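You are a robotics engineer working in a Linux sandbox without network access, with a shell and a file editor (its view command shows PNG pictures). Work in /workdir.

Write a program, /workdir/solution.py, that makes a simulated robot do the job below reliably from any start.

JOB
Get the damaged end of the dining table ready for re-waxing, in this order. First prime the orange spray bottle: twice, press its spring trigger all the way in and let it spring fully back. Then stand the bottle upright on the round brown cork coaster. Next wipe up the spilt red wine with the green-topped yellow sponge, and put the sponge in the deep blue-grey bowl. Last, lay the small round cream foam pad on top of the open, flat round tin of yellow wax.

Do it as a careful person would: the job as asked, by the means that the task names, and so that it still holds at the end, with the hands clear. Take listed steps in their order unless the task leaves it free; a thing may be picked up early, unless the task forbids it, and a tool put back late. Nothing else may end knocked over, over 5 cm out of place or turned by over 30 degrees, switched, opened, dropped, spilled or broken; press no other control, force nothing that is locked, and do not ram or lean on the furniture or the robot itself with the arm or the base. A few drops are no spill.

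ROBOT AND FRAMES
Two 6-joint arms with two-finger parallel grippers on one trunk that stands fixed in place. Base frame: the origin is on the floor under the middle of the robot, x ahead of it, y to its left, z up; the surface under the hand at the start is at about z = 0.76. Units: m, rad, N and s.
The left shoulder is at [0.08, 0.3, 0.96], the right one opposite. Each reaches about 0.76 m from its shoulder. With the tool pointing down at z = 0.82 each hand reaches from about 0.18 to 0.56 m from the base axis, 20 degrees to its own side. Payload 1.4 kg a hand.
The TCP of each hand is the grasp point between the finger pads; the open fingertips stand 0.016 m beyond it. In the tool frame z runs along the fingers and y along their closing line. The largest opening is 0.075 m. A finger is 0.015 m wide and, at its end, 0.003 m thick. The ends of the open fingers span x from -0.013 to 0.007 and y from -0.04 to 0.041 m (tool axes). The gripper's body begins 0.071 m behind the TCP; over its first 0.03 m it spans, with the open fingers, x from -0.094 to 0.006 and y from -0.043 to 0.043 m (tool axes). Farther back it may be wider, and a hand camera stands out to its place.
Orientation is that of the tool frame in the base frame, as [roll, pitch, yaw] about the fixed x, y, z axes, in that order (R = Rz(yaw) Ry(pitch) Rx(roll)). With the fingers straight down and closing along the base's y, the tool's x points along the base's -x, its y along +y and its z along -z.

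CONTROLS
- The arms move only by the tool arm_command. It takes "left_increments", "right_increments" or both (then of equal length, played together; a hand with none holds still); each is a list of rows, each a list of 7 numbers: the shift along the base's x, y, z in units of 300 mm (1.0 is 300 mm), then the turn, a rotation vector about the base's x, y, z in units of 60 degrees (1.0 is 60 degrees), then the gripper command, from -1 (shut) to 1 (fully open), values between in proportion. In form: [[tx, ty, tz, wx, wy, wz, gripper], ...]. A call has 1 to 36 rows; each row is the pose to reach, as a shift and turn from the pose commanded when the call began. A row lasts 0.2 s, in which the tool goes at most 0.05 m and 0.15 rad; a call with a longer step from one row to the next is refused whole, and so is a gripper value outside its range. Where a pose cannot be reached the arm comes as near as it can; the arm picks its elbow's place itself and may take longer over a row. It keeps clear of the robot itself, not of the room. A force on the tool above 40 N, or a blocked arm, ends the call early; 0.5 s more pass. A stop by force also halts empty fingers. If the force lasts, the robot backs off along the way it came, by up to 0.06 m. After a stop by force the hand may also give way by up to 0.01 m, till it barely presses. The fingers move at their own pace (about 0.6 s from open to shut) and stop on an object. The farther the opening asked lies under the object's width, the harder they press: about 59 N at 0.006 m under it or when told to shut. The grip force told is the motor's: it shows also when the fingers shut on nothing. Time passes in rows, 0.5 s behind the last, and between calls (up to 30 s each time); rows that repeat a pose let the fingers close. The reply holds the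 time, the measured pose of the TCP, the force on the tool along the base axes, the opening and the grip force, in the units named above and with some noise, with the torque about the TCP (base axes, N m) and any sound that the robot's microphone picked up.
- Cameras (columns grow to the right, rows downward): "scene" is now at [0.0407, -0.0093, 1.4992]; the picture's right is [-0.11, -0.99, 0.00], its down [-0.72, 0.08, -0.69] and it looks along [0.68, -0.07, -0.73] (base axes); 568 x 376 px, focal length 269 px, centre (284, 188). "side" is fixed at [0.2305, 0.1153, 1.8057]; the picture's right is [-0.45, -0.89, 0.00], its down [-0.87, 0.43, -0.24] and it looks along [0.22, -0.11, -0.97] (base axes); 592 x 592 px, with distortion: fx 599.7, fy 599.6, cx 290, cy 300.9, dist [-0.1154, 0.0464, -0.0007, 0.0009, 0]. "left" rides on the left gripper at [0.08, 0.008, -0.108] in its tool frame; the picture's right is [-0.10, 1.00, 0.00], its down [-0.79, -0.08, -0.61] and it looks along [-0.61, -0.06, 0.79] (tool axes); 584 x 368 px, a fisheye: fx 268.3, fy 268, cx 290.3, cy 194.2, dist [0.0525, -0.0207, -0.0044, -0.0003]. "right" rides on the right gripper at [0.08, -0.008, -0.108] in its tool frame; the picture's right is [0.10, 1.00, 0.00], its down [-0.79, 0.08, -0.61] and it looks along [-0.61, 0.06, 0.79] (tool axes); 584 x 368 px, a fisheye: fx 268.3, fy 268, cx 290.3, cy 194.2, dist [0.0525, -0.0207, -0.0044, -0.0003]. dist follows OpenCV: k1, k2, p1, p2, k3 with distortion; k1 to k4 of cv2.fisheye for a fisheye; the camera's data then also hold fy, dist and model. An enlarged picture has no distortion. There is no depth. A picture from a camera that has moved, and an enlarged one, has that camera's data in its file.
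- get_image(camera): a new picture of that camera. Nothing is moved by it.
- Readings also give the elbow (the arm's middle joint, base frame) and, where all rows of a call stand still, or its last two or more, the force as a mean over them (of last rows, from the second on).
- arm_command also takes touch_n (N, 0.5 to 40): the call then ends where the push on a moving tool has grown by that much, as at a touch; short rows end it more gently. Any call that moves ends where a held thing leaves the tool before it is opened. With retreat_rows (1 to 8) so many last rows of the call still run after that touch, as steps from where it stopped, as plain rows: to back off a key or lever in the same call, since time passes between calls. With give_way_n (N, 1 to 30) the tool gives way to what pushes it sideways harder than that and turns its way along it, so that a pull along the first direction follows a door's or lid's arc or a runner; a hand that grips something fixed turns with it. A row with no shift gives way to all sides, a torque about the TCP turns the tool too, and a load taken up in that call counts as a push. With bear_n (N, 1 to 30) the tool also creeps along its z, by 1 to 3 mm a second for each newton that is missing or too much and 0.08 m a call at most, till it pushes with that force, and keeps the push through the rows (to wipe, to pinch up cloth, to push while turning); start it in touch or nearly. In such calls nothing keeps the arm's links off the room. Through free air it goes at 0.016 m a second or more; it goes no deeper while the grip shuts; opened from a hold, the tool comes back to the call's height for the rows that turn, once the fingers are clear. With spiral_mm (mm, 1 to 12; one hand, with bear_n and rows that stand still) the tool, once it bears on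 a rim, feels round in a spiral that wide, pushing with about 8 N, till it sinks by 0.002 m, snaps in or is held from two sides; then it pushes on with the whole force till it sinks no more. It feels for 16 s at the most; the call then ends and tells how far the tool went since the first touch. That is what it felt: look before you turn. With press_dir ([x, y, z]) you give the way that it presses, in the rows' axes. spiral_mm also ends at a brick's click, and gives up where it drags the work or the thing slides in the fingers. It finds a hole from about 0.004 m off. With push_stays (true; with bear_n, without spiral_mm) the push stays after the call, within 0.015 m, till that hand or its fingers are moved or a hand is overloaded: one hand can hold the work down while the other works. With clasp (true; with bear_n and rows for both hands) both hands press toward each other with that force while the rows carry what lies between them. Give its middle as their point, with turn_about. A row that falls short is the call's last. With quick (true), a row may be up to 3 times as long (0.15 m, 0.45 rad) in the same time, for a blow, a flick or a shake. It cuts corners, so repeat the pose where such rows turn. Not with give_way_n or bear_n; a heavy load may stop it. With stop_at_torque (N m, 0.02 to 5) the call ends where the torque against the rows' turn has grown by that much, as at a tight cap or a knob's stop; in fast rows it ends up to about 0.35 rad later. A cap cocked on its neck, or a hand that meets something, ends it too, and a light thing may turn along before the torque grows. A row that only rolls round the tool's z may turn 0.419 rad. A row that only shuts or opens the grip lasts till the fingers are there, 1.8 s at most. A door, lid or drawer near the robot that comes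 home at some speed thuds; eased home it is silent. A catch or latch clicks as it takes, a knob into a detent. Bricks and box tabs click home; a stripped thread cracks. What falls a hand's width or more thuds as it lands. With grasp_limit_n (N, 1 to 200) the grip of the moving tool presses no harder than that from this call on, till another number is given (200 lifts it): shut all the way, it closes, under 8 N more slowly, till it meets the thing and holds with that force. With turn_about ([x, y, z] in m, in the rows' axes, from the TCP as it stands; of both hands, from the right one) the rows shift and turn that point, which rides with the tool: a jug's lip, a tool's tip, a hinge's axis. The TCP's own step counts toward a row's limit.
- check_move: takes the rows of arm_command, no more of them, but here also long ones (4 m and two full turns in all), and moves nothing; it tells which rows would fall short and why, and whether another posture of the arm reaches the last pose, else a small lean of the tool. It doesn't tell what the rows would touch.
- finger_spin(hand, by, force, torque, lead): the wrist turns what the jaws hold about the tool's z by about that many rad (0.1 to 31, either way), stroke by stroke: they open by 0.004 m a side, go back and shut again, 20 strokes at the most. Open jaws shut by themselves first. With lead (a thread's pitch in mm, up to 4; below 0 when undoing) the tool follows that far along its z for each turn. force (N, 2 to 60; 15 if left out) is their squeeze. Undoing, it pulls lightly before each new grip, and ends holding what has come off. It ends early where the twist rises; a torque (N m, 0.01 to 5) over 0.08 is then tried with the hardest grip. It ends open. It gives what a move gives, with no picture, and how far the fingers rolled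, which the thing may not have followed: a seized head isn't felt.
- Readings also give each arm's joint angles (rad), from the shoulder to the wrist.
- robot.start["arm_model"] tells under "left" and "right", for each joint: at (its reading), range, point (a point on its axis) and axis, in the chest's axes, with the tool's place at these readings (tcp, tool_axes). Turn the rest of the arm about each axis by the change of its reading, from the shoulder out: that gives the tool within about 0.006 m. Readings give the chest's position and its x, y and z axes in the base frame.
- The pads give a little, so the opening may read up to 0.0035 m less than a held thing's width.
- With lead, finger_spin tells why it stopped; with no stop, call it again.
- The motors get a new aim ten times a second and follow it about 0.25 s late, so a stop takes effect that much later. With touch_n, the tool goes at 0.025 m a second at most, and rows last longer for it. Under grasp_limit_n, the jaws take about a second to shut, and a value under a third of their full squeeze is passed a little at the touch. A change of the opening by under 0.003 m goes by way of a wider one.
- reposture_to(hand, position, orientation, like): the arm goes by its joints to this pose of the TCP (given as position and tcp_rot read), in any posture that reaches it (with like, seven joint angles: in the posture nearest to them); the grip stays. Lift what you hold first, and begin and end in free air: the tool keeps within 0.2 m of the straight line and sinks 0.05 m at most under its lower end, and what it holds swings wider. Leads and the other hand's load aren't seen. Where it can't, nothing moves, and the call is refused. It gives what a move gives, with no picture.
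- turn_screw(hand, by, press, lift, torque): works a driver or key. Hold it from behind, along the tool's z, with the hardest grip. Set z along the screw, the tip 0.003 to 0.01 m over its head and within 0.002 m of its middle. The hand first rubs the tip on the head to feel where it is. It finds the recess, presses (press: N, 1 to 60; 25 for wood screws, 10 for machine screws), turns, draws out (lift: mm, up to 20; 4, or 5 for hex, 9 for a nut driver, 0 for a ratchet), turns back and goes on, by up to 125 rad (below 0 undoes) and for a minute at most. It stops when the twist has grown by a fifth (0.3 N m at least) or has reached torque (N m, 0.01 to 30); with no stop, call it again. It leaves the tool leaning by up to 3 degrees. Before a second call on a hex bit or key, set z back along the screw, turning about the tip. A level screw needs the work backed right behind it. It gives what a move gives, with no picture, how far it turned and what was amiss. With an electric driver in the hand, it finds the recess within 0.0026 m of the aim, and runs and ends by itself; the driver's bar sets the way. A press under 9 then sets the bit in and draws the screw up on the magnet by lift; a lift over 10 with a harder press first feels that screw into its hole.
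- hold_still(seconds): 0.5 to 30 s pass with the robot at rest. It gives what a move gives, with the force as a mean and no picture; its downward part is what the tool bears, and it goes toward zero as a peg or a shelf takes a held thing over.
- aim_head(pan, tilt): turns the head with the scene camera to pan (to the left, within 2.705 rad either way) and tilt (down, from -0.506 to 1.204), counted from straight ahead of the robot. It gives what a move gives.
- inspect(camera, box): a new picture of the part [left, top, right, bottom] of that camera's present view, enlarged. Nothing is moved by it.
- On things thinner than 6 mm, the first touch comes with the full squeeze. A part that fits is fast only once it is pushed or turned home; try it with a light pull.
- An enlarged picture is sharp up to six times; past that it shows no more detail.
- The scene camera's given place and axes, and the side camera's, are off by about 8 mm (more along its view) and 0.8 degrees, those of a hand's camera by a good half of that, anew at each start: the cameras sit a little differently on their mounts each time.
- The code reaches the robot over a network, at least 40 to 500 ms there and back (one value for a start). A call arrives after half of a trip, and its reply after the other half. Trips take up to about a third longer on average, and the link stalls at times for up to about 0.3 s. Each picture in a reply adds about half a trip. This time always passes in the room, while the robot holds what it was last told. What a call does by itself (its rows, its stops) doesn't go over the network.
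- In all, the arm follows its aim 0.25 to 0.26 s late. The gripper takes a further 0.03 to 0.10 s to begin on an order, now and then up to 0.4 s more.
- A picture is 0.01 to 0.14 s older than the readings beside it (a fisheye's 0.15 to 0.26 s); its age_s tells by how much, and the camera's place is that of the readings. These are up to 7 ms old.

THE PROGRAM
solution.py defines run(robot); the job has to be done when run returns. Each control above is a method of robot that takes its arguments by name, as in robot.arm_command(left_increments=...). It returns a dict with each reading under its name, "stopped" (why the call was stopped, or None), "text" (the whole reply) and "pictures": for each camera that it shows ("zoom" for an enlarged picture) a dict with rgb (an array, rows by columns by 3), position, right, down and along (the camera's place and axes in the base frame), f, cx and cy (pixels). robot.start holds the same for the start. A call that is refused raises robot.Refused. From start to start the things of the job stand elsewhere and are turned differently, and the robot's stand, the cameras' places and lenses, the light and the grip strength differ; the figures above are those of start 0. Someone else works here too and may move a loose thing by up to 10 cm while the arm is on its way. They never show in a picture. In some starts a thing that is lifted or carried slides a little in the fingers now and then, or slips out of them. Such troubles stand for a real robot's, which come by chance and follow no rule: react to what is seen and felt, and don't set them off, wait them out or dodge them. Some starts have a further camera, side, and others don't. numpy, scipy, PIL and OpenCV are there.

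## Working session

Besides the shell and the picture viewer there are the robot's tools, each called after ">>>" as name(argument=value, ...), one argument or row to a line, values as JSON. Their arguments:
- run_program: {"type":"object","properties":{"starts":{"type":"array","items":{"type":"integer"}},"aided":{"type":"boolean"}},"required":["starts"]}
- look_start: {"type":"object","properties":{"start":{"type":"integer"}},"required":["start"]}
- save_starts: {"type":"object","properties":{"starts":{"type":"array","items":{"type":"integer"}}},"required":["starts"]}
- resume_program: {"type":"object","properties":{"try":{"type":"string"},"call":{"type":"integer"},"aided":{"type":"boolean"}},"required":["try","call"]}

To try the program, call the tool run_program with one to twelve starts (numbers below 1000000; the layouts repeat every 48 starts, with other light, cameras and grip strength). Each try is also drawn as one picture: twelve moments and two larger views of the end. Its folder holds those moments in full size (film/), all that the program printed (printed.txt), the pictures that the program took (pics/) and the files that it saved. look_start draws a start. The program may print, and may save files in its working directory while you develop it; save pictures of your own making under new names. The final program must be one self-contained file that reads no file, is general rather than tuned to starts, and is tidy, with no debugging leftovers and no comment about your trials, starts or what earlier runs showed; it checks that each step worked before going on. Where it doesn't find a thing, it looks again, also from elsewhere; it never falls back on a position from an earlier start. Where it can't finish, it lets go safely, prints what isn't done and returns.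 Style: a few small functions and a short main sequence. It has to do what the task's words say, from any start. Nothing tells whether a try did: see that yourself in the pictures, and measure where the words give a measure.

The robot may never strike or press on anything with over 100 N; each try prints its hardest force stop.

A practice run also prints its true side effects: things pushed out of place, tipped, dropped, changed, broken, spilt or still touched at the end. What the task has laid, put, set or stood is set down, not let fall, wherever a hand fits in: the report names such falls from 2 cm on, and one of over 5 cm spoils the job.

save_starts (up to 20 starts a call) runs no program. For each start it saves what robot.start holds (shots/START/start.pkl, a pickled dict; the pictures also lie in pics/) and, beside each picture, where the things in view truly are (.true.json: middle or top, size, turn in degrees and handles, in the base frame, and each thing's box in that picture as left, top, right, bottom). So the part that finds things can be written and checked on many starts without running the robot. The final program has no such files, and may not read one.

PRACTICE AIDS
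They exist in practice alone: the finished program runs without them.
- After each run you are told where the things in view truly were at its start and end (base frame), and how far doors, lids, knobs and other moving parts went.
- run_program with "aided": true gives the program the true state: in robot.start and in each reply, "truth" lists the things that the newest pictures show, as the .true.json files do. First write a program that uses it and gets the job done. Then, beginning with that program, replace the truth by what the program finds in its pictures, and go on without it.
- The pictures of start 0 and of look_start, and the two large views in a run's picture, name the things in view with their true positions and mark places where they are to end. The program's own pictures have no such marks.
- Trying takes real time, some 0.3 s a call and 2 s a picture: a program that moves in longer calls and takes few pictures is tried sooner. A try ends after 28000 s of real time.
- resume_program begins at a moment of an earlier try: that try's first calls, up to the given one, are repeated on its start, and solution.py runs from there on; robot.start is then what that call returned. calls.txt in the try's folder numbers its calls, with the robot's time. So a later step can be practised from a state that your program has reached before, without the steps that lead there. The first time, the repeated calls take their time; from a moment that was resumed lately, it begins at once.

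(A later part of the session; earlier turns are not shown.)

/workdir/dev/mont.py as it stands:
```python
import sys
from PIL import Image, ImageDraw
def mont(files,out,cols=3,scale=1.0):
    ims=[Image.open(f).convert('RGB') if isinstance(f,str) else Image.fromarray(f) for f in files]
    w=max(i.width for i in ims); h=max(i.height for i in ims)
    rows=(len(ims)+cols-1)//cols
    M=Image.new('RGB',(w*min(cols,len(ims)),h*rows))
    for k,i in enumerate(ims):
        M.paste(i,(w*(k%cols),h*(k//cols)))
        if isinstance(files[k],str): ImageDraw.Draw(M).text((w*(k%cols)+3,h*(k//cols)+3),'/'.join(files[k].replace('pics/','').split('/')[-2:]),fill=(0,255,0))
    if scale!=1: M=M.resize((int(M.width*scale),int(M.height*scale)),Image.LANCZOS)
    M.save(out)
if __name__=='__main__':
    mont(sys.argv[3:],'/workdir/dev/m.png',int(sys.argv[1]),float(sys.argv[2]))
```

```bash
cd /workdir/dev && cat src/h_plan.py src/b0_shapes.py src/c_view.py
```

```text
# ---------------------------------------------------------------- planning

JOINT_SWEEP = np.array([1.5, 1.5, 1.2, 1, 1, 1])
SWINGS = np.array([(yaw, -0.6, 0, 0, 0, 0) for yaw in (0, 0.2, -0.2)])
PACE = {None: 0.036, "bottle": 0.012, "sponge": 0.02, "pad": 0.02}


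def tops(scene, name):
    """Points all over a thing."""
    spread = lambda points: points if name == "bowl" else np.vstack([points, (points[::2, None] + points[1::2]).reshape(-1, 3) / 2])
    return carry(scene.places[name], np.vstack([spread(points) for _, points in SHAPES[name]]))


def columns(points):
    """Points that fill the room between these and the table."""
    thin = lambda points: np.unique(np.round(points / 0.006), axis=0) * 0.006
    points = (thin(points) - np.outer(np.arange(0, 0.3, 0.012), [0, 0, 1])[:, None]).reshape(-1, 3)
    return thin(points[points[:, 2] > TABLE])


def obstacles(scene, arm, ignore=()):
    """A search tree of all that stands on the table, with the robot's plate (and its margin), pole and other arm."""
    things = np.vstack([scene.clutter] + [tops(scene, name) for name in set(scene.places) - {*ignore, arm.held}])
    plate = np.mgrid[-0.1:0.186:0.015, -0.442:0.444:0.015, 0.86:0.906:0.015].reshape(3, -1).T
    other = next(each for each in scene.arms if each is not arm)
    balls = np.vstack([other.balls(other.q)[0], [*other.base, 0.05], [(-0.045, 0, z, 0.04) for z in np.arange(0.9, 1.5, 0.05)]])
    return cKDTree(np.vstack([columns(things), plate, skin(balls)]))


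def clearance(tree, arm, q):
    """The least distance from the arm and its load to the obstacles, and from the arm to the table, per posture."""
    balls = arm.balls(q)
    above = (balls[:, 12:, 2] - balls[:, 12:, 3]).min(1) - TABLE
    if arm.held:
        balls = np.concatenate([balls, arm.load(q)], 1)
    apart = np.minimum(tree.query(balls[..., :3], distance_upper_bound=0.12)[0], 0.12) - balls[..., 3]
    return np.minimum(apart.min(1), 1.5 * above)


def awkwardness(tree, arm, tools, weight=0):
    """A cost for each tool pose, which grows near obstacles and joint limits, and where a weight makes the arm sag far."""
    q = joints(arm.base, tools)
    room, cost = joint_room(q), np.full(len(q), np.inf)
    if (room > 0).any():
        apart = clearance(tree, arm, q[room > 0])
        sag = weight * levers(q[room > 0]) ** 2 @ (1 / STIFFNESS) if weight > 1 else 0
        cost[room > 0] = np.where(apart > -0.02, 5 * np.maximum(1 - apart / 0.04, 0) ** 3, np.inf) + (np.maximum(sag - 0.04, 0) / 0.01) ** 3
    return (cost + np.maximum(1 - room / 0.25, 0) ** 2).reshape(np.shape(tools)[:-2])


def joint_path(corners, step=0.09):
    return np.concatenate([a + (b - a) * eased(int(length((b - a) * JOINT_SWEEP) / step) + 1) for a, b in zip(corners, corners[1:])])


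def routes(arm, start, goal):
    """Ways between two postures: arches of the joints and, with a load, level ways at several heights."""
    over = lambda q: [q, *arm.posture(shift(z=np.array([0.08, 0.18, 0.3])) @ frames(arm.base, q)[3]), *within_limits(q + SWINGS)]
    ways = [joint_path([start, a, b, goal], 2.5 * PACE[arm.held]) for a in over(start) for b in over(goal)]
    A, B = frames(arm.base, [start, goal])[3]
    for z in max(A[2, 3], B[2, 3]) + np.array([0, 0.02, 0.04, 0.07, 0.11, 0.16]) if arm.held else ():
        ways.append(arm.posture(straight([A, shift(z=z - A[2, 3]) @ A, shift(z=z - B[2, 3]) @ B, B], PACE[arm.held])))
    return [np.vstack([start, way]) for way in ways if wrist_radius(way).min() >= min(0.06, wrist_radius(ways[0]).min())]


def judge(tree, arm, way):
    """A way's cost, and how far it cuts into the room that its ends leave. A load is best carried level and low."""
    apart = clearance(tree, arm, way)
    effort, cut = 1 + 60 * np.maximum(1 - apart / 0.06, 0) ** 3, min(apart[0], apart[-1], 0.015) - apart.min()
    if arm.held:
        low = (arm.load(way) @ [0, 0, 1, -1]).min(1) - TABLE
        slant = 1 - (frames(arm.base, way)[3] @ inverse(arm.grip))[:, 2, 2]
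        effort, cut = effort + 20 * low + 30 * WEIGHTS[arm.held] * slant, max(cut, min(low[0], low[-1], 0.03) - low.min() - 0.002)
    return effort[1:] @ length(np.diff(way, axis=0) * JOINT_SWEEP) + 1000 * max(cut, 0), cut


def brushing(scene, arm, ways):
    """A further cost for each way that passes near the bottle, which topples at the lightest touch."""
    if "bottle" not in set(scene.places) - {arm.held}:
        return 0
    tree = cKDTree(columns(tops(scene, "bottle")))
    return np.array([8e4 * max(min(apart[0], apart[-1], 0.06) - apart.min(), 0) ** 2 for apart in (clearance(tree, arm, way) for way in ways)])


def travel(scene, arm, goal):
    """Move the hand to the joint angles by the best of the ways."""
    tree = obstacles(scene, arm, ["coaster"])
    ways = routes(arm, within_limits(arm.q), goal)
    costs, cuts = np.transpose([judge(tree, arm, way) for way in ways])
    best = np.argmin(costs + brushing(scene, arm, ways))
    dbg("travel", best, costs[best], cuts[best], clearance(tree, arm, ways[best]).min())
    if cuts[best] > 0.02 and goal is not REST:
        raise Trouble(f"the {arm.side} hand's way is blocked")
    tools = frames(arm.base, ways[best])[3]
    arm.play(arm.bearing(tools) if arm.held else tools)


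def park(scene, arm):
    """Raise the arm out of sight. After a stop its aim is known only roughly; here, in free air, the readings tell it."""
    travel(scene, arm, REST)
    if arm.stopped:
        arm.play([arm.aim])
        arm.aim, arm.stopped = arm.tool, False


def lean(heading, tilt, side=0):
    """Tool axes that point along a heading, tilted up from straight down and leant to the side (degrees)."""
    return turn("z", np.radians(heading)) @ turn("x", np.radians(side)) @ turn("y", np.radians(180 - tilt))


def options(rows):
    """Columns of rows: (tool pose in the thing's frame, that pose once the jaws have squared the thing, cost)."""
    return tuple(map(np.array, zip(*rows)))


def pinch(heading, tilt, camera_up):
    """The fingers reach past collar and trigger from the side: one under the spray head's tail, the other a little higher."""
    axes = lean(0, tilt) @ turn("z", np.pi * camera_up)
    corner, slope = (0.0065, 90 - tilt) if camera_up else (-0.005, 130 - tilt)
    middle = shift(0.015, 0, 0.177 - 0.012 * np.tan(np.radians(slope))) @ turn("y", -0.06) @ turn("z", np.radians(heading))
    tool = middle @ shift(0.017, 0, -0.017 * np.tan(np.radians(slope))) @ axes @ shift(-corner, 0, -0.016)
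    return tool, tool, max(0, slope - 35) ** 2 / 150


TIP, NEAR = shift(z=-0.016), shift(z=-0.037)
EYE = np.array([0.08, 0, -0.108])
STAND_OFF = {"bottle": shift(z=-0.07), "sponge": shift(z=-0.05), "pad": shift(z=-0.05)}
PINCHES = options(pinch(heading, tilt, up) for heading in (90, -90)
                  for up, tilts in ((False, (80, 85, 90, 95)), (True, (45, 52, 60, 70, 80))) for tilt in tilts)
GRIPS = {
    "bottle": options((shift(z=0.207) @ lean(heading + skew, tilt), shift(z=0.207) @ lean(heading, tilt), abs(tilt - 40) / 100 + (skew / 14) ** 2)
                      for heading in (0, 180) for tilt in range(-10, 91, 10) for skew in range(-24, 25, 12)),
    "sponge": options((tool, tool, abs(side / 13) ** 3 + (tilt / 60) ** 2)
                      for heading in (0, 180) for tilt in range(-20, 50, 10) for side in range(-24, 25, 8)
                      for tool in [shift(z=0.009 + abs(side) / 3000) @ lean(heading, tilt, side) @ TIP]),
    "pad": options((tool, tool, (tilt / 60) ** 2 + (short / 8) ** 2) for heading in range(0, 360, 6)
                   for tilt, short, height in ((10, 0, 6), (25, 0, 6), (37, 0, 6), (45, 0, 7), (49, 0, 8), (52, 5, 10), (55, 10, 12), (55, 17, 12))
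                   for tool in [turn("z", np.radians(heading)) @ shift((tilt / 10 - short) / 1000, 0, height / 1000) @ lean(0, tilt) @ TIP]),
}


def resting(place, headings=24, slack=False):
    """Poses in which a thing may come to rest at a place, and their costs. With slack it may lie a little short and aslant."""
    spins = turn("z", np.arange(headings) * 2 * np.pi / headings)
    rows = [(pose(place) @ spin, 0) for spin in spins]
    for y in (0.3, -0.3) if slack else ():
        outward = turn("z", np.arctan2(place[1] - y, place[0] - 0.06))
        rows += [(pose(place) @ outward @ shift(-short, 0, 0.003) @ turn("y", -0.12) @ spin, 0.5 + (short / 0.008) ** 2)
                 for short in (0, 0.007, 0.014) for spin in spins]
    return options(rows)


def grip_costs(scene, arm, name, places, grips, goals):
    """Cost of each grip (columns) on the thing at each place (rows), with that of bringing it to each of the goals."""
    tree = obstacles(scene, arm, [name, "coaster"] + ["tin"] * (name == "pad"))
    tools, squared, cost = grips
    weight = WEIGHTS[name] * (grips is not PINCHES)
    for poses, extra in goals:
        cost = cost + (awkwardness(tree, arm, poses[:, None] @ squared, weight) + extra[:, None]).min(0)
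    tools, tree = places[:, None] @ tools, tree if places[0, 2, 3] > TABLE + 0.01 else obstacles(scene, arm, [name])
    return cost + awkwardness(tree, arm, tools, weight) + 0.5 * awkwardness(tree, arm, tools @ STAND_OFF[name])


def free_places(scene, arm, name):
    """Poses on the bare table among the things of the job."""
    known = np.array([place[:3, 3] for place in scene.places.values()])
    points = np.vstack([np.linspace(a, b, 9) for a, b in itertools.product(known, known)])
    points = np.vstack([scene.places[name][:3, 3], points[np.unique(np.round(points[:, :2] / 0.04), axis=0, return_index=True)[1]]])
    points = np.array([(*point[:2], TABLE) for point in points if scene.on_table(point, 0.06)])
    room = np.minimum(obstacles(scene, arm, [name]).query(points)[0], cKDTree(scene.spill).query(points)[0] + 0.01)
    return np.concatenate([resting(point, 1 if name == "pad" else 12)[0] for point in points[room >= min(0.075, room.max())]])
# ---------------------------------------------------------------- the things: coloured convex parts, origin at the foot

def rings(*levels):
    """Points on level rings (z, radius) or ovals (z, half length, half width)."""
    a = np.arange(36) * np.pi / 18
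    return np.vstack([np.c_[radii[0] * np.cos(a), radii[-1] * np.sin(a), 0 * a + z] for z, *radii in levels]) / 1000


def slab(half_width, *profile):
    return np.array([(x, y, z) for x, z in profile for y in (-half_width, half_width)]) / 1000


FINGER_FACE = [("any", [(0, 16), (1.3, 16), (2, 14.5), (6.2, -12), (0.5, -14)]),
               ("any", [(0.5, -10), (6.2, -12), (22, -50), (2.5, -50)]), ("", [(0, -48), (26, -48), (26, -61), (0, -61)])]


def fingers(gap):
    """The faces that the fingers turn to the hand's camera."""
    return [(colour, np.array([(6.5, side * (500 * gap + y), z) for y, z in face]) / 1000)
            for colour, face in FINGER_FACE for side in (1, -1)]


def hand_bodies(gap):
    """Convex bodies that cover the fingers and their rail."""
    finger = np.array([(x, 500 * gap + y, z) for z, far, thick in ((17, -6, 3), (-54, -66, 24), (-66, -80, 24))
                       for x in (7, far) for y in (-0.5, thick)]) / 1000
    return finger, finger * (1, -1, 1), slab(max(45, 500 * gap + 24), (7, -59), (7, -100), (-94, -59), (-94, -100))


CORNERS = np.array([(x, y, 0) for x in (-1, 1) for y in (-1, 1)])
COLLAR = np.array([0, 0, 0.175])
TRIGGER = [("orange", slab(6, (31, 201), (39, 201), (46, 178), (38.5, 176))),
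           ("orange", slab(6, (38.5, 179), (46, 179), (44.5, 158), (39, 158)))]
SHAPES = {
    "bottle": [("orange", rings((0, 38, 23), (4, 41, 26), (78, 41, 26), (92, 36.5, 24), (136, 14, 14))),
               ("orange", rings((130, 13.3), (165, 13.3))), ("orange", rings((162, 16), (180, 16))),
               ("orange", slab(8, (42, 207), (57, 207), (57, 222), (42, 222))),
               ("white", slab(12, (43, 205), (43, 225), (-24, 220), (-32, 215), (-38, 196), (-17, 191), (12, 194))),
               ("white", slab(12, (-38, 197), (-40, 183), (-33, 180), (-15, 193)))] + TRIGGER,
    "sponge": [("green", np.vstack([rings((24, 7), (30, 7), (32, 5)) + c * (0.04, 0.025, 0) for c in CORNERS]))],
    "tin": [("wax", rings((22, 44.3)))],
    "coaster": [("cork", rings((6, 50.3)))],
    "pad": [("cream", rings((21, 32.7), (24, 28.7))), ("flank", rings((0, 28.7), (3, 32.6), (21.5, 32.4)))],
    "bowl": [("grey", rings((0, 36), (12, 50), (25, 62), (40, 71), (60, 75.5), (85, 80)))],
}
LOAD_BALLS = {"bottle": np.array([(x, 0, z, 27) for x in (-15, 15) for z in (20, 65)] + [(0, 0, 120, 25), (30, 0, 200, 27), (-15, 0, 200, 27)]) / 1000,
              "sponge": np.array([(x, y, 16, 17) for x in (-31, 0, 31) for y in (-16, 16)]) / 1000,
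              "pad": np.c_[rings((12, 21))[::6], [0.013] * 6]}
HELD_WIDTH = {"bottle": (0.018, 0.033), "sponge": (0.02, 0.068), "pad": (0.02, 0.068)}
WEIGHTS = {"bottle": 4.2, "sponge": 0.2, "pad": 0.1}
HOMES = {"bottle": ("coaster", 0.006), "sponge": ("bowl", 0.021), "pad": ("tin", 0.021)}
BLOBS = {"bottle": ("orange", 0.08, 0.042), "sponge": ("green", 0.03, 0.036), "tin": ("wax", 0.021, 0.043),
         "coaster": ("cork", 0.006, 0.05), "pad": ("cream", 0.022, 0.03), "bowl": ("grey", 0.07, 0.078),
         "spill": ("not wood", 0, 0.028)}
HEADINGS = {"bottle": 24, "sponge": 12}
SPECKLED = {"coaster": True, "tin": False, "pad": False}
GLARE = (0.7, (0, 0, 248), (180, 90, 255))
COLOURS = {"orange": [(1, (10, 185, 45), (26, 255, 255)), (0.5, (6, 120, 25), (28, 255, 255))],
           "green": [(1, (33, 35, 25), (90, 255, 255)), (0.6, (25, 20, 12), (95, 255, 255))],
           "wax": [(1, (16, 45, 140), (36, 215, 255)), (0.6, (15, 45, 50), (36, 245, 255)), GLARE],
           "cork": [(1, (11, 45, 110), (32, 185, 255)), (0.5, (9, 30, 70), (32, 205, 255)), GLARE],
           "grey": [(1, (0, 0, 45), (180, 50, 245)), (1, (85, 15, 45), (135, 150, 255)), (0.75, (0, 0, 45), (180, 90, 255)),
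                    (0.6, (10, 0, 30), (40, 140, 245))],
           "cream": [(1, (0, 0, 170), (180, 80, 255)), (0.8, (11, 0, 110), (180, 150, 255)), (0.5, (0, 0, 110), (180, 150, 255))],
           "white": [(1, (0, 0, 90), (180, 105, 255))], "flank": [(1, (0, 0, 0), (180, 150, 255))],
           "not wood": [(1, (14, 0, 0), (160, 255, 255))], "any": [(1, (0, 0, 0), (180, 255, 255))]}


# ---------------------------------------------------------------- pictures

BALL = Rotation.create_group("I").apply([0, 0, 1])


class View:
    """A picture, brightened by gain if it is dark, and its camera; mount is the measured correction of the camera's given pose."""

    def __init__(self, picture, mount=np.eye(4), gain=None):
        self.gain = gain or max(1, 215 / max(np.percentile(picture["rgb"].max(-1), 99.7), 30))
        self.rgb = cv2.convertScaleAbs(picture["rgb"], alpha=self.gain)
        self.given = pose(picture["position"], np.stack([picture[k] for k in ("right", "down", "along")], 1))
        self.pose = self.given @ mount
        self.focal = np.array([picture["f"], picture.get("fy", picture["f"])])
        self.centre = np.array([picture["cx"], picture["cy"]]) - 0.5
        self.fisheye = np.r_[picture["dist"][::-1], 1] if picture.get("model") == "fisheye" else None
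        smooth = cv2.GaussianBlur(self.rgb, (0, 0), 0.8)
        self.hsv, self.lab = cv2.cvtColor(smooth, cv2.COLOR_RGB2HSV), cv2.cvtColor(np.float32(smooth / 255), cv2.COLOR_RGB2Lab)
        self.open = np.pad(np.ones(np.subtract(self.rgb.shape[:2], 8), np.float32), 4)

    def pixels(self, points):
        local = (np.asarray(points) - self.pose[:3, 3]) @ self.pose[:3, :3]
        if self.fisheye is None:
            return self.centre + self.focal * local[..., :2] / np.maximum(local[..., 2:], 0.01)
        off = length(local[..., :2])[..., None] + 1e-9
        angle = np.minimum(np.arctan2(off, local[..., 2:]), 1.5)
        return self.centre + self.focal * local[..., :2] / off * angle * np.polyval(self.fisheye, angle ** 2)

    def rays(self, pixels):
        """Directions, in the camera's axes, of pixels of an undistorted picture."""
        flat = (np.asarray(pixels) - self.centre) / self.focal
        return np.concatenate([flat, np.ones_like(flat[..., :1])], -1)

    def colours(self, points):
        return sample(self.rgb, self.pixels(points))

    def mask(self, colour):
        """For each pixel, the weight of the colour's best range (hue, saturation, value) that it lies in."""
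        return np.float32(np.max([weight / 255 * cv2.inRange(self.hsv, low, high) for weight, low, high in COLOURS[colour]], 0))

    def hide(self, points, margin=2):
        """Mark what lies behind a convex body as unseen."""
        if carry(inverse(self.pose), points)[:, 2].max() > 0:
            hull = cv2.convexHull(np.int32(np.clip(self.pixels(points), -2e4, 2e4)))
            cv2.fillConvexPoly(self.open, hull, 0)
            cv2.polylines(self.open, [hull], True, 0, 2 * margin)

    def hide_balls(self, balls):
        for ball in balls[carry(inverse(self.pose), balls[:, :3])[:, 2] > balls[:, 3]]:
            self.hide(ball[:3] + ball[3] * BALL)


def skin(balls):
    return (balls[:, None, :3] + balls[:, None, 3:] * BALL).reshape(-1, 3)


def sample(image, pixels):
    return cv2.remap(image, pixels.astype(np.float32), None, cv2.INTER_LINEAR)


def on_level(camera, rays, z=TABLE):
    rays = rays @ camera[:3, :3].T
    return camera[:3, 3] + rays * (z - camera[2, 3]) / rays[..., 2:]


def level_grid(middle, half, step, z=TABLE):
    """Points of a level square, laid out as a picture from above with the robot at its lower edge."""
    steps = np.arange(half, -half, -step)
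    return np.stack(np.broadcast_arrays(middle[0] + steps[:, None], middle[1] + steps, z), -1)
```

```bash
cd /workdir/dev && cat src/a_geom.py src/b_arm.py; cat ev.sh; ls /workdir; ls /workdir/*/ | tail -30
```

```text
"""Ready the table's end for waxing: prime and park the spray bottle, wipe up the wine, lay the pad on the wax."""
import contextlib
import copy
import itertools
import re

import cv2
import numpy as np
from scipy import ndimage
from scipy.optimize import least_squares
from scipy.spatial import cKDTree
from scipy.spatial.transform import Rotation

TABLE = 0.76
OPEN = 0.075


class Trouble(Exception):
    """A step did not work out; it may be tried again."""


# ---------------------------------------------------------------- poses (4 x 4 matrices, or stacks of them)

def pose(place=(0, 0, 0), axes=np.eye(3)):
    T = np.zeros(np.broadcast_shapes(np.shape(place)[:-1], np.shape(axes)[:-2]) + (4, 4))
    T[..., :3, :3], T[..., :3, 3], T[..., 3, 3] = axes, place, 1
    return T


def shift(x=0.0, y=0.0, z=0.0):
    return pose(np.stack(np.broadcast_arrays(x, y, z), -1))


def turn(axis, angle):
    return pose(axes=Rotation.from_rotvec(np.multiply.outer(angle, np.eye(3)["xyz".index(axis)])).as_matrix())


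def nudge(six):
    return pose(six[:3], cv2.Rodrigues(np.array(six[3:], float))[0])


def carry(T, points):
    return np.asarray(points) @ T[:3, :3].T + T[:3, 3]


def between(A, B):
    """Shift and rotation vector, in base axes, that lead from pose A to pose B."""
    spin = Rotation.from_matrix(B[..., :3, :3] @ np.swapaxes(A[..., :3, :3], -1, -2))
    return B[..., :3, 3] - A[..., :3, 3], spin.as_rotvec()


def length(vectors):
    return np.linalg.norm(vectors, axis=-1)


inverse = np.linalg.inv


# ---------------------------------------------------------------- the arm

UPPER_ARM, FOREARM, WRIST, ELBOW_KINK = 0.264, 0.2523, 0.0739, 0.24
TOOL = np.array([0.044, 0, 0.1665])
JOINT_LOW = np.array([-2.3, -1.45, 0.58, -1.51, -1.42, -2.0])
JOINT_HIGH = np.array([2.3, 2.0, 2.9, 1.51, 1.42, 2.0])
STIFFNESS = np.array([80, 80, 80, 10, 10, 10])
REST = np.array([0, -0.8, 1.95, -0.2, 0, 0])
FINGER_BALLS = np.array([(0, -1, 11, 5), (1, 0, -2, 5), (-13, 0, -2, 5), (0, 4, -20, 6), (-15, 4, -20, 6), (-30, 4, -20, 6),
                         (-3, 9, -38, 9), (-22, 9, -38, 9), (-43, 7, -38, 9), (-5, 12, -55, 12), (-25, 12, -57, 12),
                         (-45, 12, -59, 12), (-68, 10, -62, 12)]) / 1000
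HAND_BALLS = np.array([(x, y, -82, 17) for x in (-8, -44, -80) for y in (-28, 0, 28)] + [
    (-44, 0, -115, 36), (-44, 0, -160, 40), (15, 0, -124, 12), (40, 0, -124, 12), (65, 0, -124, 12)]) / 1000
LINK_BALLS = [np.array([(x, 0, z, radius) for x, z, radius in link]) / 1000 for link in (
    [(-35, 0, 40)], [(0, 135, 40), (0, 200, 40), (0, 264, 45)],
    [(-22, 50, 55), (-17, 100, 50), (-12, 140, 45), (-8, 180, 41), (-4, 215, 38), (0, 252, 40)])]


def frames(base, q):
    """Frames of upper arm, forearm, wrist and tool for rows of joint angles."""
    q = np.atleast_2d(q)
    upper = pose(base) @ turn("z", q[:, 0]) @ shift(x=0.02) @ turn("y", q[:, 1])
    fore = upper @ shift(z=UPPER_ARM) @ turn("y", q[:, 2] - ELBOW_KINK)
    wrist = fore @ shift(z=FOREARM) @ turn("y", q[:, 3] + ELBOW_KINK) @ shift(z=WRIST)
    return upper, fore, wrist, wrist @ turn("x", q[:, 4]) @ turn("z", q[:, 5]) @ pose(TOOL)


def joints(base, tools):
    tools = np.reshape(tools, (-1, 4, 4))
    x, y, z = (tools[:, :3, 3] - tools[:, :3, :3] @ TOOL - base).T
    yaw = np.arctan2(y, x)
    R = turn("z", -yaw) @ tools
    pitch = np.arctan2(R[:, 0, 2], R[:, 2, 2]) % (2 * np.pi)
    out, up = np.hypot(x, y) - 0.02 - WRIST * np.sin(pitch), z - WRIST * np.cos(pitch)
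    bend = np.arccos(np.clip((out ** 2 + up ** 2 - UPPER_ARM ** 2 - FOREARM ** 2) / (2 * UPPER_ARM * FOREARM), -1, 1))
    lean = np.arctan2(out, up) - np.arctan2(FOREARM * np.sin(bend), UPPER_ARM + FOREARM * np.cos(bend))
    return np.stack([yaw, lean, bend + ELBOW_KINK, pitch - lean - bend - ELBOW_KINK,
                     -np.arcsin(np.clip(R[:, 1, 2], -1, 1)), np.arctan2(R[:, 1, 0], R[:, 1, 1])], 1)


def wrist_radius(q):
    """How far the wrist stands ahead of the arm's upright axis. Near or behind it, a pose no longer tells the posture."""
    return frames(np.zeros(3), q * [0, 1, 1, 1, 1, 1])[2][:, 0, 3]


def levers(q, point=(0, 0, 0)):
    """The lever of a weight at a point of the tool about each joint."""
    height = lambda q: frames(np.zeros(3), q)[3][:, 2] @ [*point, 1]
    return np.stack([height(q + change) for change in 0.01 * np.eye(6)], 1) / 0.01 - height(q)[:, None] / 0.01


def joint_room(q):
    return np.minimum(q - JOINT_LOW, JOINT_HIGH - q).min(-1)


def within_limits(q):
    """The nearest posture that the joints allow."""
    short = np.maximum(JOINT_LOW[2] - q[..., 2:3], 0)
    return np.clip(q + short * np.array([0, -0.49, 1, -0.51, 0, 0]), JOINT_LOW + 1e-4, JOINT_HIGH - 1e-4)


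def place_balls(poses, balls):
    centres = np.einsum("nij,kj->nki", poses[:, :3, :3], balls[:, :3]) + poses[:, None, :3, 3]
    return np.concatenate([centres, np.broadcast_to(balls[:, 3:], centres.shape[:2] + (1,))], -1)


def eased(count):
    """Fractions of a way that start and end gently."""
    t = np.arange(1, count + 1)[:, None] / count
    return t * t * (3 - 2 * t)


def straight(corners, step):
    """Poses along straight lines from corner to corner, without the first."""
    legs = []
    for start, goal in zip(corners, corners[1:]):
        move, spin = between(start, goal)
        steps = max(length(move) / step, length(spin) / min(0.14, 6 * step))
        part = eased(1 if steps < 1 else int(1.5 * steps) + 1)
        legs.append(pose(start[:3, 3] + part * move, Rotation.from_rotvec(part * spin).as_matrix() @ start[:3, :3]))
    return np.concatenate(legs)


class Arm:
    def __init__(self, robot, side):
        self.robot, self.side = robot, side
        self.base = np.array([0.06, 0.3 if side == "left" else -0.3, 0.96])
        self.note(robot.start)
        self.aim, self.opening, self.heard, self.stopped = self.tool, self.gap, "", False
        self.mount, self.bias = np.eye(4), np.eye(4)
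        self.held = self.grip = self.weight = None

    def note(self, reply):
        read = lambda key: reply[f"{self.side}_{key}"]
        self.tool = pose(read("position"), Rotation.from_euler("xyz", read("tcp_rot")).as_matrix())
        self.q = joints(self.base, self.tool)[0]
        self.gap = read("finger_gap")

    def balls(self, q):
        """Balls (x, y, z, radius) that cover the arm, fingertips first, for each row of joint angles."""
        upper, fore, wrist, tool = frames(self.base, q)
        finger = FINGER_BALLS + [0, self.gap / 2, 0, 0]
        camera = [0.091, 0.03 * self.base[1], -0.122, 0.016]
        hand = np.vstack([np.hstack([finger, finger * [1, -1, 1, 1]]).reshape(-1, 4), HAND_BALLS, camera])
        parts = zip((tool, wrist, upper, fore), (hand, *LINK_BALLS))
        return np.concatenate([place_balls(*part) for part in parts], 1)

    def load(self, q):
        """Balls that cover the held thing, for each row of joint angles."""
        return place_balls(frames(self.base, q)[3] @ inverse(self.grip), LOAD_BALLS[self.held])

    def posture(self, poses):
        """The joint angles that come nearest to each of the tool poses. At a limit of the wrist the turn yields, not the place."""
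        places, q = np.reshape(poses, (-1, 4, 4))[:, :3, 3], joints(self.base, poses)
        for _ in range(8 * (joint_room(q).min() < 0)):
            q = joints(self.base, pose(places, frames(self.base, (q + within_limits(q)) / 2)[3][:, :3, :3]))
        return within_limits(q)

    def nearest(self, poses):
        return frames(self.base, self.posture(poses))[3]

    def holds(self):
        return self.held is not None and HELD_WIDTH[self.held][0] < self.gap < HELD_WIDTH[self.held][1]

    def send(self, poses, **options):
        """One call. Returns the number of the pose at which it ended and, if that was early, why."""
        move, spin = between(self.aim, poses)
        rows = np.c_[move / 0.3, spin / (np.pi / 3), np.full(len(move), np.clip(2 * self.opening / OPEN - 1, -1, 1))]
        reply = self.robot.arm_command(**{f"{self.side}_increments": rows.tolist()}, **options)
        self.note(reply)
        self.heard += reply["text"]
        stop = reply["stopped"] or "".join(re.findall("out of reach.*", reply["text"]))
        row = int([*re.findall(r"row (\d+)", stop), len(rows)][0]) - 1
        self.aim = self.tool if reply["stopped"] else [self.aim, *poses][row + (not stop)]
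        self.stopped |= bool(stop)
        return row, stop

    def play(self, poses, **options):
        """Go through the poses, or as near to them as the joints allow. A sliding load or a sagging arm is no reason to stop."""
        poses, stops = self.nearest(poses), 0
        while len(poses):
            poses = straight([self.aim, *poses], 0.045)
            row, stop = self.send(poses[:36], **options)
            lag, poses, stops = between(self.tool, poses[row])[0], poses[row + (not stop):], stops + bool(stop)
            if "robot's body" in stop:
                self.send(straight([self.aim, shift(0.03, 0, 0.005) @ self.aim], 0.015))
            if self.held and not self.holds():
                raise Trouble(f"the {self.held} is not held well")
            if stops > 4 or stop and not ("left the tool" in stop or "blocked" in stop and lag[2] > 0.85 * length(lag)):
                raise Trouble(stop)

    def line(self, goal, step=0.02, **options):
        self.play(straight([self.aim, goal], step), **options)

    def bearing(self, poses):
        """The aims at which the soft joints hold the tool, with its load, in these poses."""
        q = self.posture(poses)
        return frames(self.base, q + self.weight * levers(q, carry(inverse(self.grip), [0, 0, 0.07])) / STIFFNESS)[3]

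    def settle(self, goal, within=0.0015, step=0.015, tries=6):
        """The soft joints stop short, so the aim is corrected until the readings meet the goal."""
        goal = pose(goal[:3, 3], self.nearest(goal)[0, :3, :3])
        for gain in (1, 0.8, 0.8, 0.7, 0.6, 0.6)[:tries]:
            move, spin = between(self.tool, goal)
            if length(move) < within and length(spin) < 0.03:
                break
            spin = spin if gain == 1 else spin * (length(spin) > 0.03)
            self.line(pose(self.aim[:3, 3] + gain * move, Rotation.from_rotvec(spin).as_matrix() @ self.aim[:3, :3]), step)

    def jaws(self, opening, force=200):
        """Open or shut the fingers and wait until they stand still."""
        self.opening = opening
        for _ in range(6):
            before = self.gap
            with contextlib.suppress(Trouble):
                self.play([self.aim] * 2, grasp_limit_n=force)
            if min(abs(self.gap - before), abs(self.gap - opening) / 3) < 0.0006:
                break


#!/bin/bash
# ev.sh run [from to]: events only, with call numbers
awk -v a=${2:-0} -v b=${3:-9999} '/^[0-9]/{n=$1; w=$3; if(/!!/&&!/out of reach/&&n>=a&&n<=b){x=$0; sub(/.*!!/,"!!",x); print n,w,x}; next} n>=a&&n<=b{ if($1=="T"){ if($2!=last||n>lastn+3){print n,w,$0}; last=$2; lastn=n} else print n,$0}' /workdir/runs/$1/trace.txt | grep -v "# search\|# travel\|# fingers\|T trig" | sed 's/array//g; s/(([^)]*), ([^)]*))//; s/  */ /g; s/\[ /[/g; s/ \]/]/g; s/\b0\././g' | cut -c1-130
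__pycache__
dev
pics
runs
shots
solution.py
start0
28
29
3
30
31
32
33
34
35
36
37
38
39
4
40
41
42
43
44
45
46
47
5
6
7
8
9

/workdir/start0/:
pics
```

```bash
cd /workdir/dev && ls ../runs | tail -12; r=$(ls ../runs | grep '^036.*274'); ./ev.sh $r | tail -70; cat pic.py
```

```text
033_start279
034_start268
034_start272
034_start273
035_start268
035_start274
036_start260
036_start268
036_start272
036_start273
036_start274
036_start278
79 # at home bottle .251
82 # direct [2.059 inf]
82 # grip bottle left 51 [[-.389 .505 2.1 -1.033 -1.162 .]]
87 # moved bottle [-. .002 -.]
89 # track bottle [-.01 .003 .012] [-6. 1. -3.] .773 .47
93 # track bottle [. -.001 .005] [-3. -4. .] .691 .521
96 put_home>pick_up>jaws T bot [.553, .276, .873] -138.0 3
100 # bring 1.695 [[-.108 1.2 .766 -.394 .939 -.]] [-.011 .004 .017]
106 # moved coaster [. -. .]
107 hover_home>settle>line T bot [.724, .087, .88] 121.0 5
108 hover_home>settle>line !! stopped in row 1 (left hand): the arm was blocked; the commanded pose is now the measured one ['stop
111 set_down>settle>line !! stopped in row 4 (left hand): the arm was blocked; the commanded pose is now the measured one ['stoppe
127 # at home bottle .009
130 # spill [.488 .102 .76] 3416 .651
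133 # direct [.831 4.306]
133 # grip sponge left 80 [[-.696 .651 1.747 .613 .324 1.178]]
137 # moved sponge [. -. -.001]
139 # track sponge [-.003 -.019 .006] [-3. -3. -1.] .981 1.0
142 # track sponge [-.001 -.001 -.001] [-3. -3. .] .977 1.0
143 close_in>settle>line T spo [.353, .025, .783] .81
149 wipe_spill>pick_up>jaws T spo [.362, .027, .793] .826
153 # bring .024 [[-.398 .906 1.285 .901 .346 1.426]] [-.004 -.02 .005]
154 # scrub [.484 .099 .76] [.04 .042 .035] [-.05 -.045 .] [.05 .05 .]
158 # bring .729 [[-.178 .496 1.855 .725 .343 1.381]] [-.004 -.02 .005]
162 # wine left 0 .0
162 # bring 2.015 [[-1.097 .832 1.347 .649 .157 .449]] [-.004 -.02 .005]
163 hover_home>bring>travel T spo [.352, -.044, .918] .953
167 # moved bowl [.002 -. .001]
168 hover_home>sight_support>track T spo [.29, -.117, .922] .956
169 # track bowl [-.007 -.008 .008] [-6. -1. .] .836 .708
177 withdraw>shed>jaws !! stopped in row 1 (left hand): the held thing left the tool; the commanded pose is now the measured one [
178 withdraw>shed>jaws !! stopped in row 2 (left hand): the held thing left the tool; the commanded pose is now the measured one [
179 # wedged False .008
201 # anchor bowl [-.007 -.034 .043] .789 1.0
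212 # anchor bowl [-.003 .018 .009] .969 .608
212 # anchor pad [-.003 .017 .007] .966 1.0
215 # TROUBLE the sponge was not found
230 # at home sponge .344
234 # direct [inf 11.91]
234 # relay 12.577 [.243 -.488 .76]
234 # grip sponge right 74 [[-.892 .272 2.358 .349 -.152 -.062]]
238 # moved sponge [. . .]
240 # track sponge [-.005 -.016 .001] [. 1. -1.] .152 .869
240 # TROUBLE the sponge is no longer where it was seen
250 # at home sponge .347
254 # direct [inf 11.935]
254 # relay 12.539 [.243 -.488 .76]
254 # grip sponge right 74 [[-.893 .272 2.358 .349 -.152 -.062]]
258 # moved sponge [. . .]
260 # track sponge [-.005 -.015 .001] [-. . -1.] .043 .873
260 # TROUBLE the sponge is no longer where it was seen
270 # at home sponge .347
274 # direct [inf 11.99]
274 # relay 12.476 [.243 -.488 .76]
274 # grip sponge right 74 [[-.893 .271 2.358 .349 -.152 -.063]]
277 # track sponge [-.005 -.016 .001] [. . -1.] .108 .869
277 # TROUBLE the sponge is no longer where it was seen
287 # at home sponge .347
291 # direct [inf 11.919]
291 # relay 12.782 [.243 -.488 .76]
291 # grip sponge right 74 [[-.892 .271 2.358 .349 -.152 -.063]]
294 # track sponge [-.005 -.016 .001] [. . -1.] .203 .873
294 # TROUBLE the sponge is no longer where it was seen
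304 # at home sponge .347
308 # direct [inf 11.886]
308 # relay 12.496 [.243 -.488 .76]
308 # grip sponge right 74 [[-.893 .272 2.357 .349 -.152 -.062]]
311 # track sponge [-.004 -.015 -.] [-. 1. -1.] .221 .869
311 # TROUBLE the sponge is no longer where it was seen
314 # cpu 85.854
import sys,pickle,glob
sys.path.insert(0,'/workdir/dev')
from mont import mont
import cv2,numpy as np
# pic.py cols scale run:n,n,n run:n,n
ims=[]
for a in sys.argv[3:]:
    run,ns=a.split(':'); L=pickle.load(open(sorted(glob.glob(f'/workdir/runs/{run}/log.pkl'))[-1],'rb'))
    for n in ns.split(','):
        r=[r for t,r in L if isinstance(r,dict) and r.get('pictures') and r.get('n',0)>=int(n)]
        r=r[0] if r else [r for t,r in L if isinstance(r,dict) and r.get('pictures')][-1]
        im=list(r['pictures'].values())[0]['rgb'].copy(); cv2.putText(im,'%s:%d'%(run,r.get('n',0)),(3,14),0,0.5,(0,255,0)); ims.append(im)
mont(ims,'/workdir/dev/m.png',int(sys.argv[1]),float(sys.argv[2]))
```

```bash
cd /workdir/dev && python3 pic.py 3 0.8 036_start274:131,139,142,149,155,169,173,182,183; sed -n '/^14[0-9] /,/^153 /p' ../runs/036_start274/trace.txt | cut -c1-220 | head -40
```

```text
140 239.1 close_in>settle>line L n3 d[ -5.2 -25.   -7.7] p[0.362 0.021 0.826] F[-3.2  2.9  0. ] gap 0.0745/0.1 
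141 239.9 reach_for>close_in>track L n1 d[0. 0. 0.] p[0.362 0.021 0.826] F[-3.5  3.2  0.1] gap 0.0745/0.1 
142  close_in>track>view get_image camera=left
   # track sponge [-0.001 -0.001 -0.001] [-3. -3.  0.] 0.977 1.0
143 242.5 close_in>settle>line L n8 d[ -4.5 -12.5 -35.7] p[0.355 0.011 0.795] F[ 0.4 -0.4  2.7] gap 0.0748/0.6 
      T spo [0.353, 0.025, 0.783] 0.81
144 243.3 close_in>settle>line L n1 d[ 2.  -1.8 -3.4] p[0.356 0.011 0.787] F[-3.3  3.5  1.7] gap 0.0745/0.1 
      T spo [0.356, 0.03, 0.794] 0.828
145 244.2 close_in>settle>line L n1 d[ 1.6 -1.6  2.9] p[0.361 0.006 0.79 ] F[-2.5  2.1  0.6] gap 0.0745/0.0 
      T spo [0.35, 0.032, 0.793] 0.825
146 245.0 close_in>settle>line L n1 d[-2.5  2.2  0.7] p[0.361 0.006 0.789] F[ 3.6 -1.8 -0.5] gap 0.0745/0.1 
147 245.9 close_in>settle>line L n1 d[-1.8  1.7  0.8] p[0.358 0.009 0.786] F[ 3.5 -2.  -1. ] gap 0.0745/0.1 
148 246.8 close_in>settle>line L n1 d[ 0.1 -0.2  2.6] p[0.357 0.009 0.787] F[ 3.4 -2.1 -1. ] gap 0.0745/0.1 
149 251.0 wipe_spill>pick_up>jaws L n2 d[ 0. -0.  0.] p[0.356 0.01  0.787] F[ 3.5 -2.  -0.2] gap 0.0273/6.6 grasp_limit_n=10
      T spo [0.362, 0.027, 0.793] 0.826
150 252.1 wipe_spill>pick_up>jaws L n2 d[-0.  0.  0.] p[0.356 0.01  0.787] F[ 3.8 -2.   0.3] gap 0.0273/6.2 grasp_limit_n=10
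151  wipe_spill>pick_up>peek get_image camera=left
152 253.6 wipe_spill>pick_up>line L n3 d[-0.9  1.6 13.2] p[0.354 0.013 0.797] F[ 1.6 -1.5 -2.6] gap 0.0273/6.1 
      T spo [0.36, 0.029, 0.803] 0.835
153 254.5 pick_up>settle>line L n1 d[ 1.3 -3.1  8. ] p[0.355 0.012 0.805] F[ 0.3  0.  -2.9] gap 0.0273/5.7 
```

View /workdir/dev/m.png

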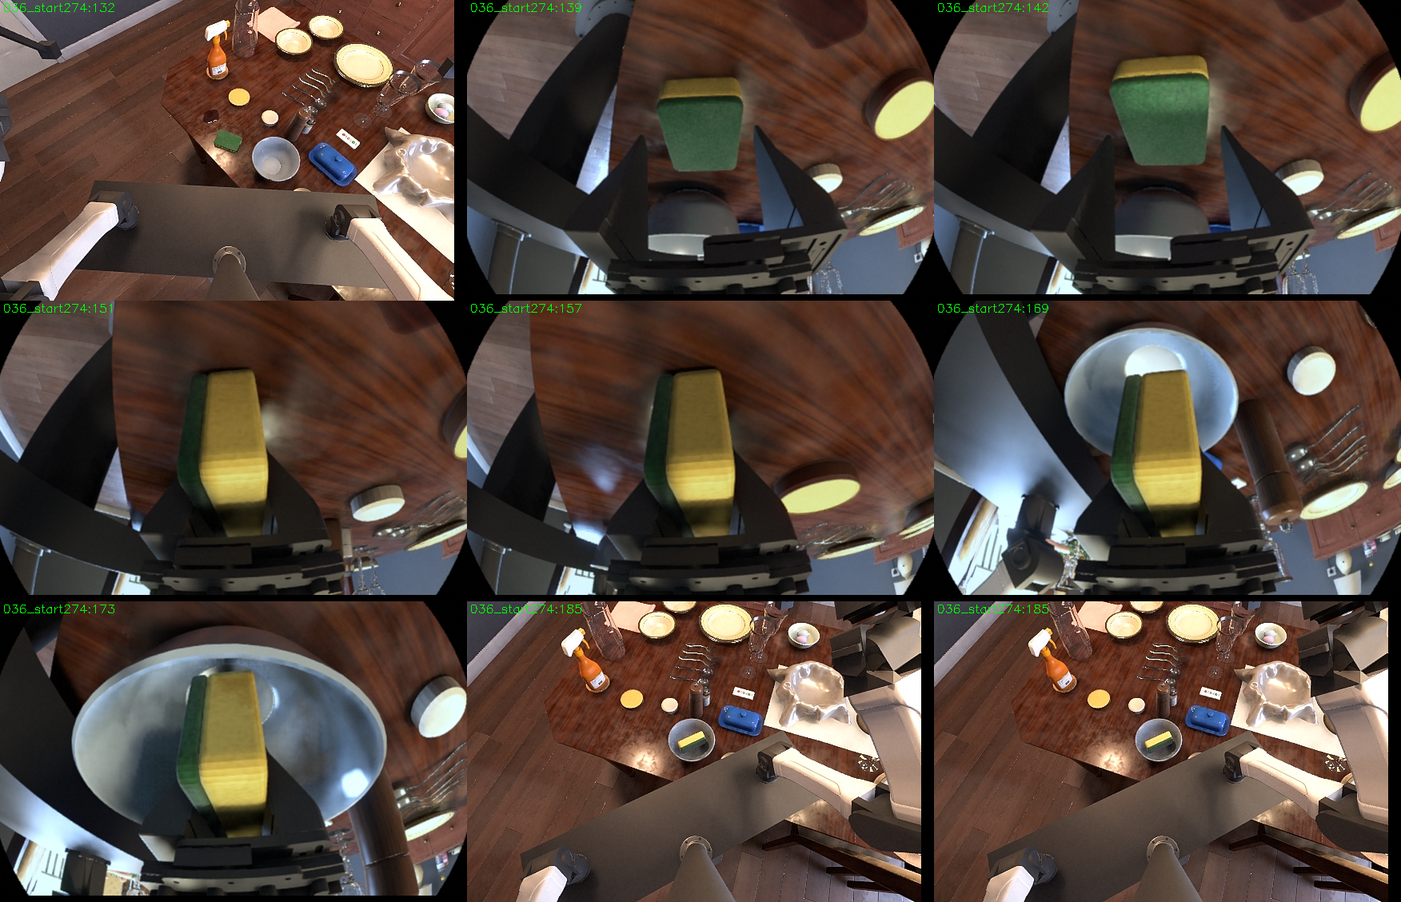

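```bash
cd /workdir/runs && for d in $(ls -d 0[23]*_start* 01[5-9]*_start*); do [ -f $d/trace.txt ] || continue; g=$(grep -A1 "grasp_limit_n=10" $d/trace.txt | grep "pick_up>jaws" | tail -1 | sed 's/.*gap //; s/\/.*//'); k=$(grep "# grip sponge" $d/trace.txt | tail -1 | awk '{print $4,$5}'); n=${d##*start}; echo "$g $d L$((n%48)) $k"; done | sort | awk '{printf "%s | ", $0} NR%4==0{print ""}' | head -50
```

```text
 015_start131 L35  |  016_start144 L0  |  016_start145 L1  |  016_start147 L3 right 81 | 
 016_start151 L7  |  018_start145 L1  |  018_start147 L3  |  018_start156 L12  | 
 021_start182 L38  |  021_start183 L39  |  022_start183 L39  |  023_start183 L39  | 
 024_start185 L41  |  025_start185 L41  |  025_start189 L45  |  030_start254 L14  | 
 030_start256 L16  |  030_start257 L17  |  034_start273 L33  | 0.0262 024_start178 L34 left 80 | 
0.0273 035_start274 L34 left 79 | 0.0273 036_start274 L34 right 74 | 0.0275 028_start61234 L34 left 80 | 0.0331 026_start193 L1 right 7 | 
0.0386 017_start145 L1 right 96 | 0.0388 020_start168 L24 right 23 | 0.0391 020_start172 L28 right 30 | 0.0395 016_start101 L5 right 79 | 
0.0408 019_start145 L1 right 96 | 0.0419 030_start253 L13 right 31 | 0.0423 036_start268 L28 right 30 | 0.0424 028_start83456 L32 right 30 | 
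0.0424 034_start268 L28 right 30 | 0.0425 026_start189 L45 right 31 | 0.0427 019_start164 L20 right 31 | 0.0428 034_start272 L32 right 30 | 
0.0428 036_start272 L32 right 30 | 0.0429 017_start151 L7 right 38 | 0.0432 024_start186 L42 right 31 | 0.0435 025_start188 L44 right 80 | 
0.0436 016_start157 L13 right 23 | 0.0436 017_start147 L3 right 81 | 0.0436 024_start183 L39 right 31 | 0.0437 027_start222 L30 right 31 | 
0.0438 028_start94567 L7 right 38 | 0.0439 029_start253 L13 right 31 | 0.0440 028_start216789 L21 right 31 | 0.0442 026_start198 L6 right 80 | 
0.0442 028_start105678 L30 right 31 | 0.0443 026_start197 L5 right 87 | 0.0445 016_start153 L9 right 24 | 0.0446 029_start250 L10 right 37 | 
0.0446 031_start263 L23 right 31 | 0.0450 032_start105678 L30 right 31 | 0.0450 035_start268 L28 right 73 | 0.0451 031_start265 L25 right 24 | 
0.0452 019_start148 L4 right 24 | 0.0452 021_start184 L40 right 73 | 0.0452 026_start192 L0 right 31 | 0.0452 029_start83456 L32 right 30 | 
0.0452 032_start198 L6 right 80 | 0.0453 029_start251 L11 right 80 | 0.0455 019_start165 L21 right 31 | 0.0455 020_start167 L23 right 31 | 
0.0455 020_start169 L25 right 24 | 0.0455 020_start173 L29 right 80 | 0.0455 029_start254 L14 right 87 | 0.0455 031_start258 L18 right 31 | 
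0.0455 031_start261 L21 right 31 | 0.0455 031_start266 L26 right 31 | 0.0455 031_start267 L27 right 31 | 0.0456 020_start170 L26 right 31 | 
0.0456 021_start181 L37 right 80 | 0.0456 027_start241 L1 right 46 | 0.0456 031_start264 L24 right 31 | 0.0458 017_start159 L15 right 31 | 
0.0458 019_start161 L17 right 80 | 0.0458 024_start177 L33 right 31 | 0.0458 036_start273 L33 right 31 | 0.0459 019_start146 L2 left 87 | 
0.0459 030_start250 L10 right 37 | 0.0460 021_start180 L36 right 80 | 0.0460 031_start259 L19 right 87 | 0.0460 032_start259 L19 right 87 | 
0.0462 016_start152 L8 right 24 | 0.0462 021_start175 L31 right 31 | 0.0462 025_start191 L47 right 31 | 0.0464 028_start327890 L2 left 87 | 
0.0466 019_start163 L19 right 87 | 0.0467 016_start155 L11 right 80 | 0.0469 024_start182 L38 right 31 | 0.0469 028_start72345 L9 right 24 | 
0.0470 017_start144 L0 right 31 | 0.0470 025_start190 L46 right 24 | 0.0470 027_start236 L44 right 80 | 0.0472 036_start278 L38 right 31 | 
0.0474 017_start156 L12 right 24 | 0.0475 027_start224 L32 right 30 | 0.0475 027_start227 L35 right 94 | 0.0475 027_start233 L41 left 73 | 
0.0477 020_start171 L27 right 24 | 0.0477 032_start260 L20 right 31 | 0.0478 020_start166 L22 right 31 | 0.0479 017_start158 L14 right 80 | 
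0.0482 021_start177 L33 right 31 | 0.0482 025_start187 L43 right 24 | 0.0483 021_start178 L34 left 80 | 0.0483 028_start50003 L35 right 94 | 
0.0483 029_start252 L12 right 24 | 0.0484 016_start154 L10 right 38 | 0.0484 031_start262 L22 right 31 | 0.0485 031_start260 L20 right 31 | 
0.0486 036_start260 L20 right 31 | 0.0487 017_start160 L16 right 31 | 0.0498 030_start255 L15 right 24 | 0.0499 019_start162 L18 right 24 | 
0.0504 026_start185 L41 left 80 | 
```

```bash
cd /workdir/dev && cat wiped.py; grep -B1 "# search bowl" ../runs/036_start274/trace.txt | head -8; cat build.sh; cat ed.py
```

```text
from lib import *
import os
A,B=[],[]
for d in sorted(sum((glob.glob('../runs/'+a) for a in sys.argv[1:]),[])):
    L=log(os.path.basename(d)); M=[r for t,r in L if t=='mounts'][0]
    mid=np.float32(re.findall(r'# scrub \[([^\]]*)\]',open(d+'/trace.txt').read())[0].split()); V=[]
    for t,r in L:
        if t=='get_image': wide=r['pictures'].get('scene')
        if t=='inspect' and wide and ('search_spill' in r['stack'] or 'wine_left' in r['stack']):
            w=View(wide,M[0]); v=View(r['pictures']['zoom']); v.pose=w.pose@inverse(w.given)@v.given
            if abs(v.pixels(mid)/v.rgb.shape[1::-1]-.5).max()<.2: V.append((v,'wine_left' in r['stack']))
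    g=level_grid(mid,0.12,0.001); a=[v for v,k in V if not k][-1].colours(g); cv2.putText(a,d.split('start')[1],(3,14),0,0.5,(0,255,0)); A.append(a); B.append(V[-1][0].colours(g))
ims=[]
for k in range(0,len(A),5): ims+=A[k:k+5]+[A[0]*0]*(5-len(A[k:k+5]))+B[k:k+5]
mont(ims,'m.png',5,0.9)
35  examine>close_up>view inspect camera=scene box=[291.14 210.72 397.2  311.54]
   # search bowl [ 0.28  -0.145  0.83 ] [ 0.276 -0.142  0.76 ] 0.838 1.0 False
--
167  examine>close_up>view inspect camera=scene box=[237.6  125.37 331.5  222.98]
   # search bowl [ 0.276 -0.142  0.83 ] [ 0.278 -0.143  0.76 ] 0.733 0.7 False
--
230  examine>close_up>view inspect camera=scene box=[237.78 125.45 331.68 223.04]
   # search bowl [ 0.276 -0.142  0.83 ] [ 0.276 -0.142  0.76 ] 0.815 1.0 True
#!/bin/bash
# build.sh [extra file]: development build with the call trace
cd /workdir/dev; cat src/*.py $1 spy.py > ../solution.py; python3 -m py_compile ../solution.py
import glob
def sub(a,b,n=1):
    hits=[f for f in glob.glob('/workdir/dev/src/*.py') if a in open(f).read()]
    assert len(hits)==1,(len(hits),a)
    s=open(hits[0]).read(); assert n==0 or s.count(a)==n,(s.count(a),a)
    open(hits[0],'w').write(s.replace(a,b))
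def func(name,new):
    """replace a top-level def or a method"""
    import re
    hits=[(f,m) for f in glob.glob('/workdir/dev/src/*.py') for m in re.finditer(r'^( *)def %s\('%name,open(f).read(),re.M)]
    assert len(hits)==1,(len(hits),name)
    f,m=hits[0]; s=open(f).read(); ind=len(m.group(1))
    e=re.search(r'\n+(?=^ {0,%d}\S)|\n*\Z'%ind,s[m.end():],re.M)
    open(f,'w').write(s[:m.start()]+new.strip('\n')+s[m.end()+e.start():] if new else s[:m.start()]+s[m.end()+e.end():])
```

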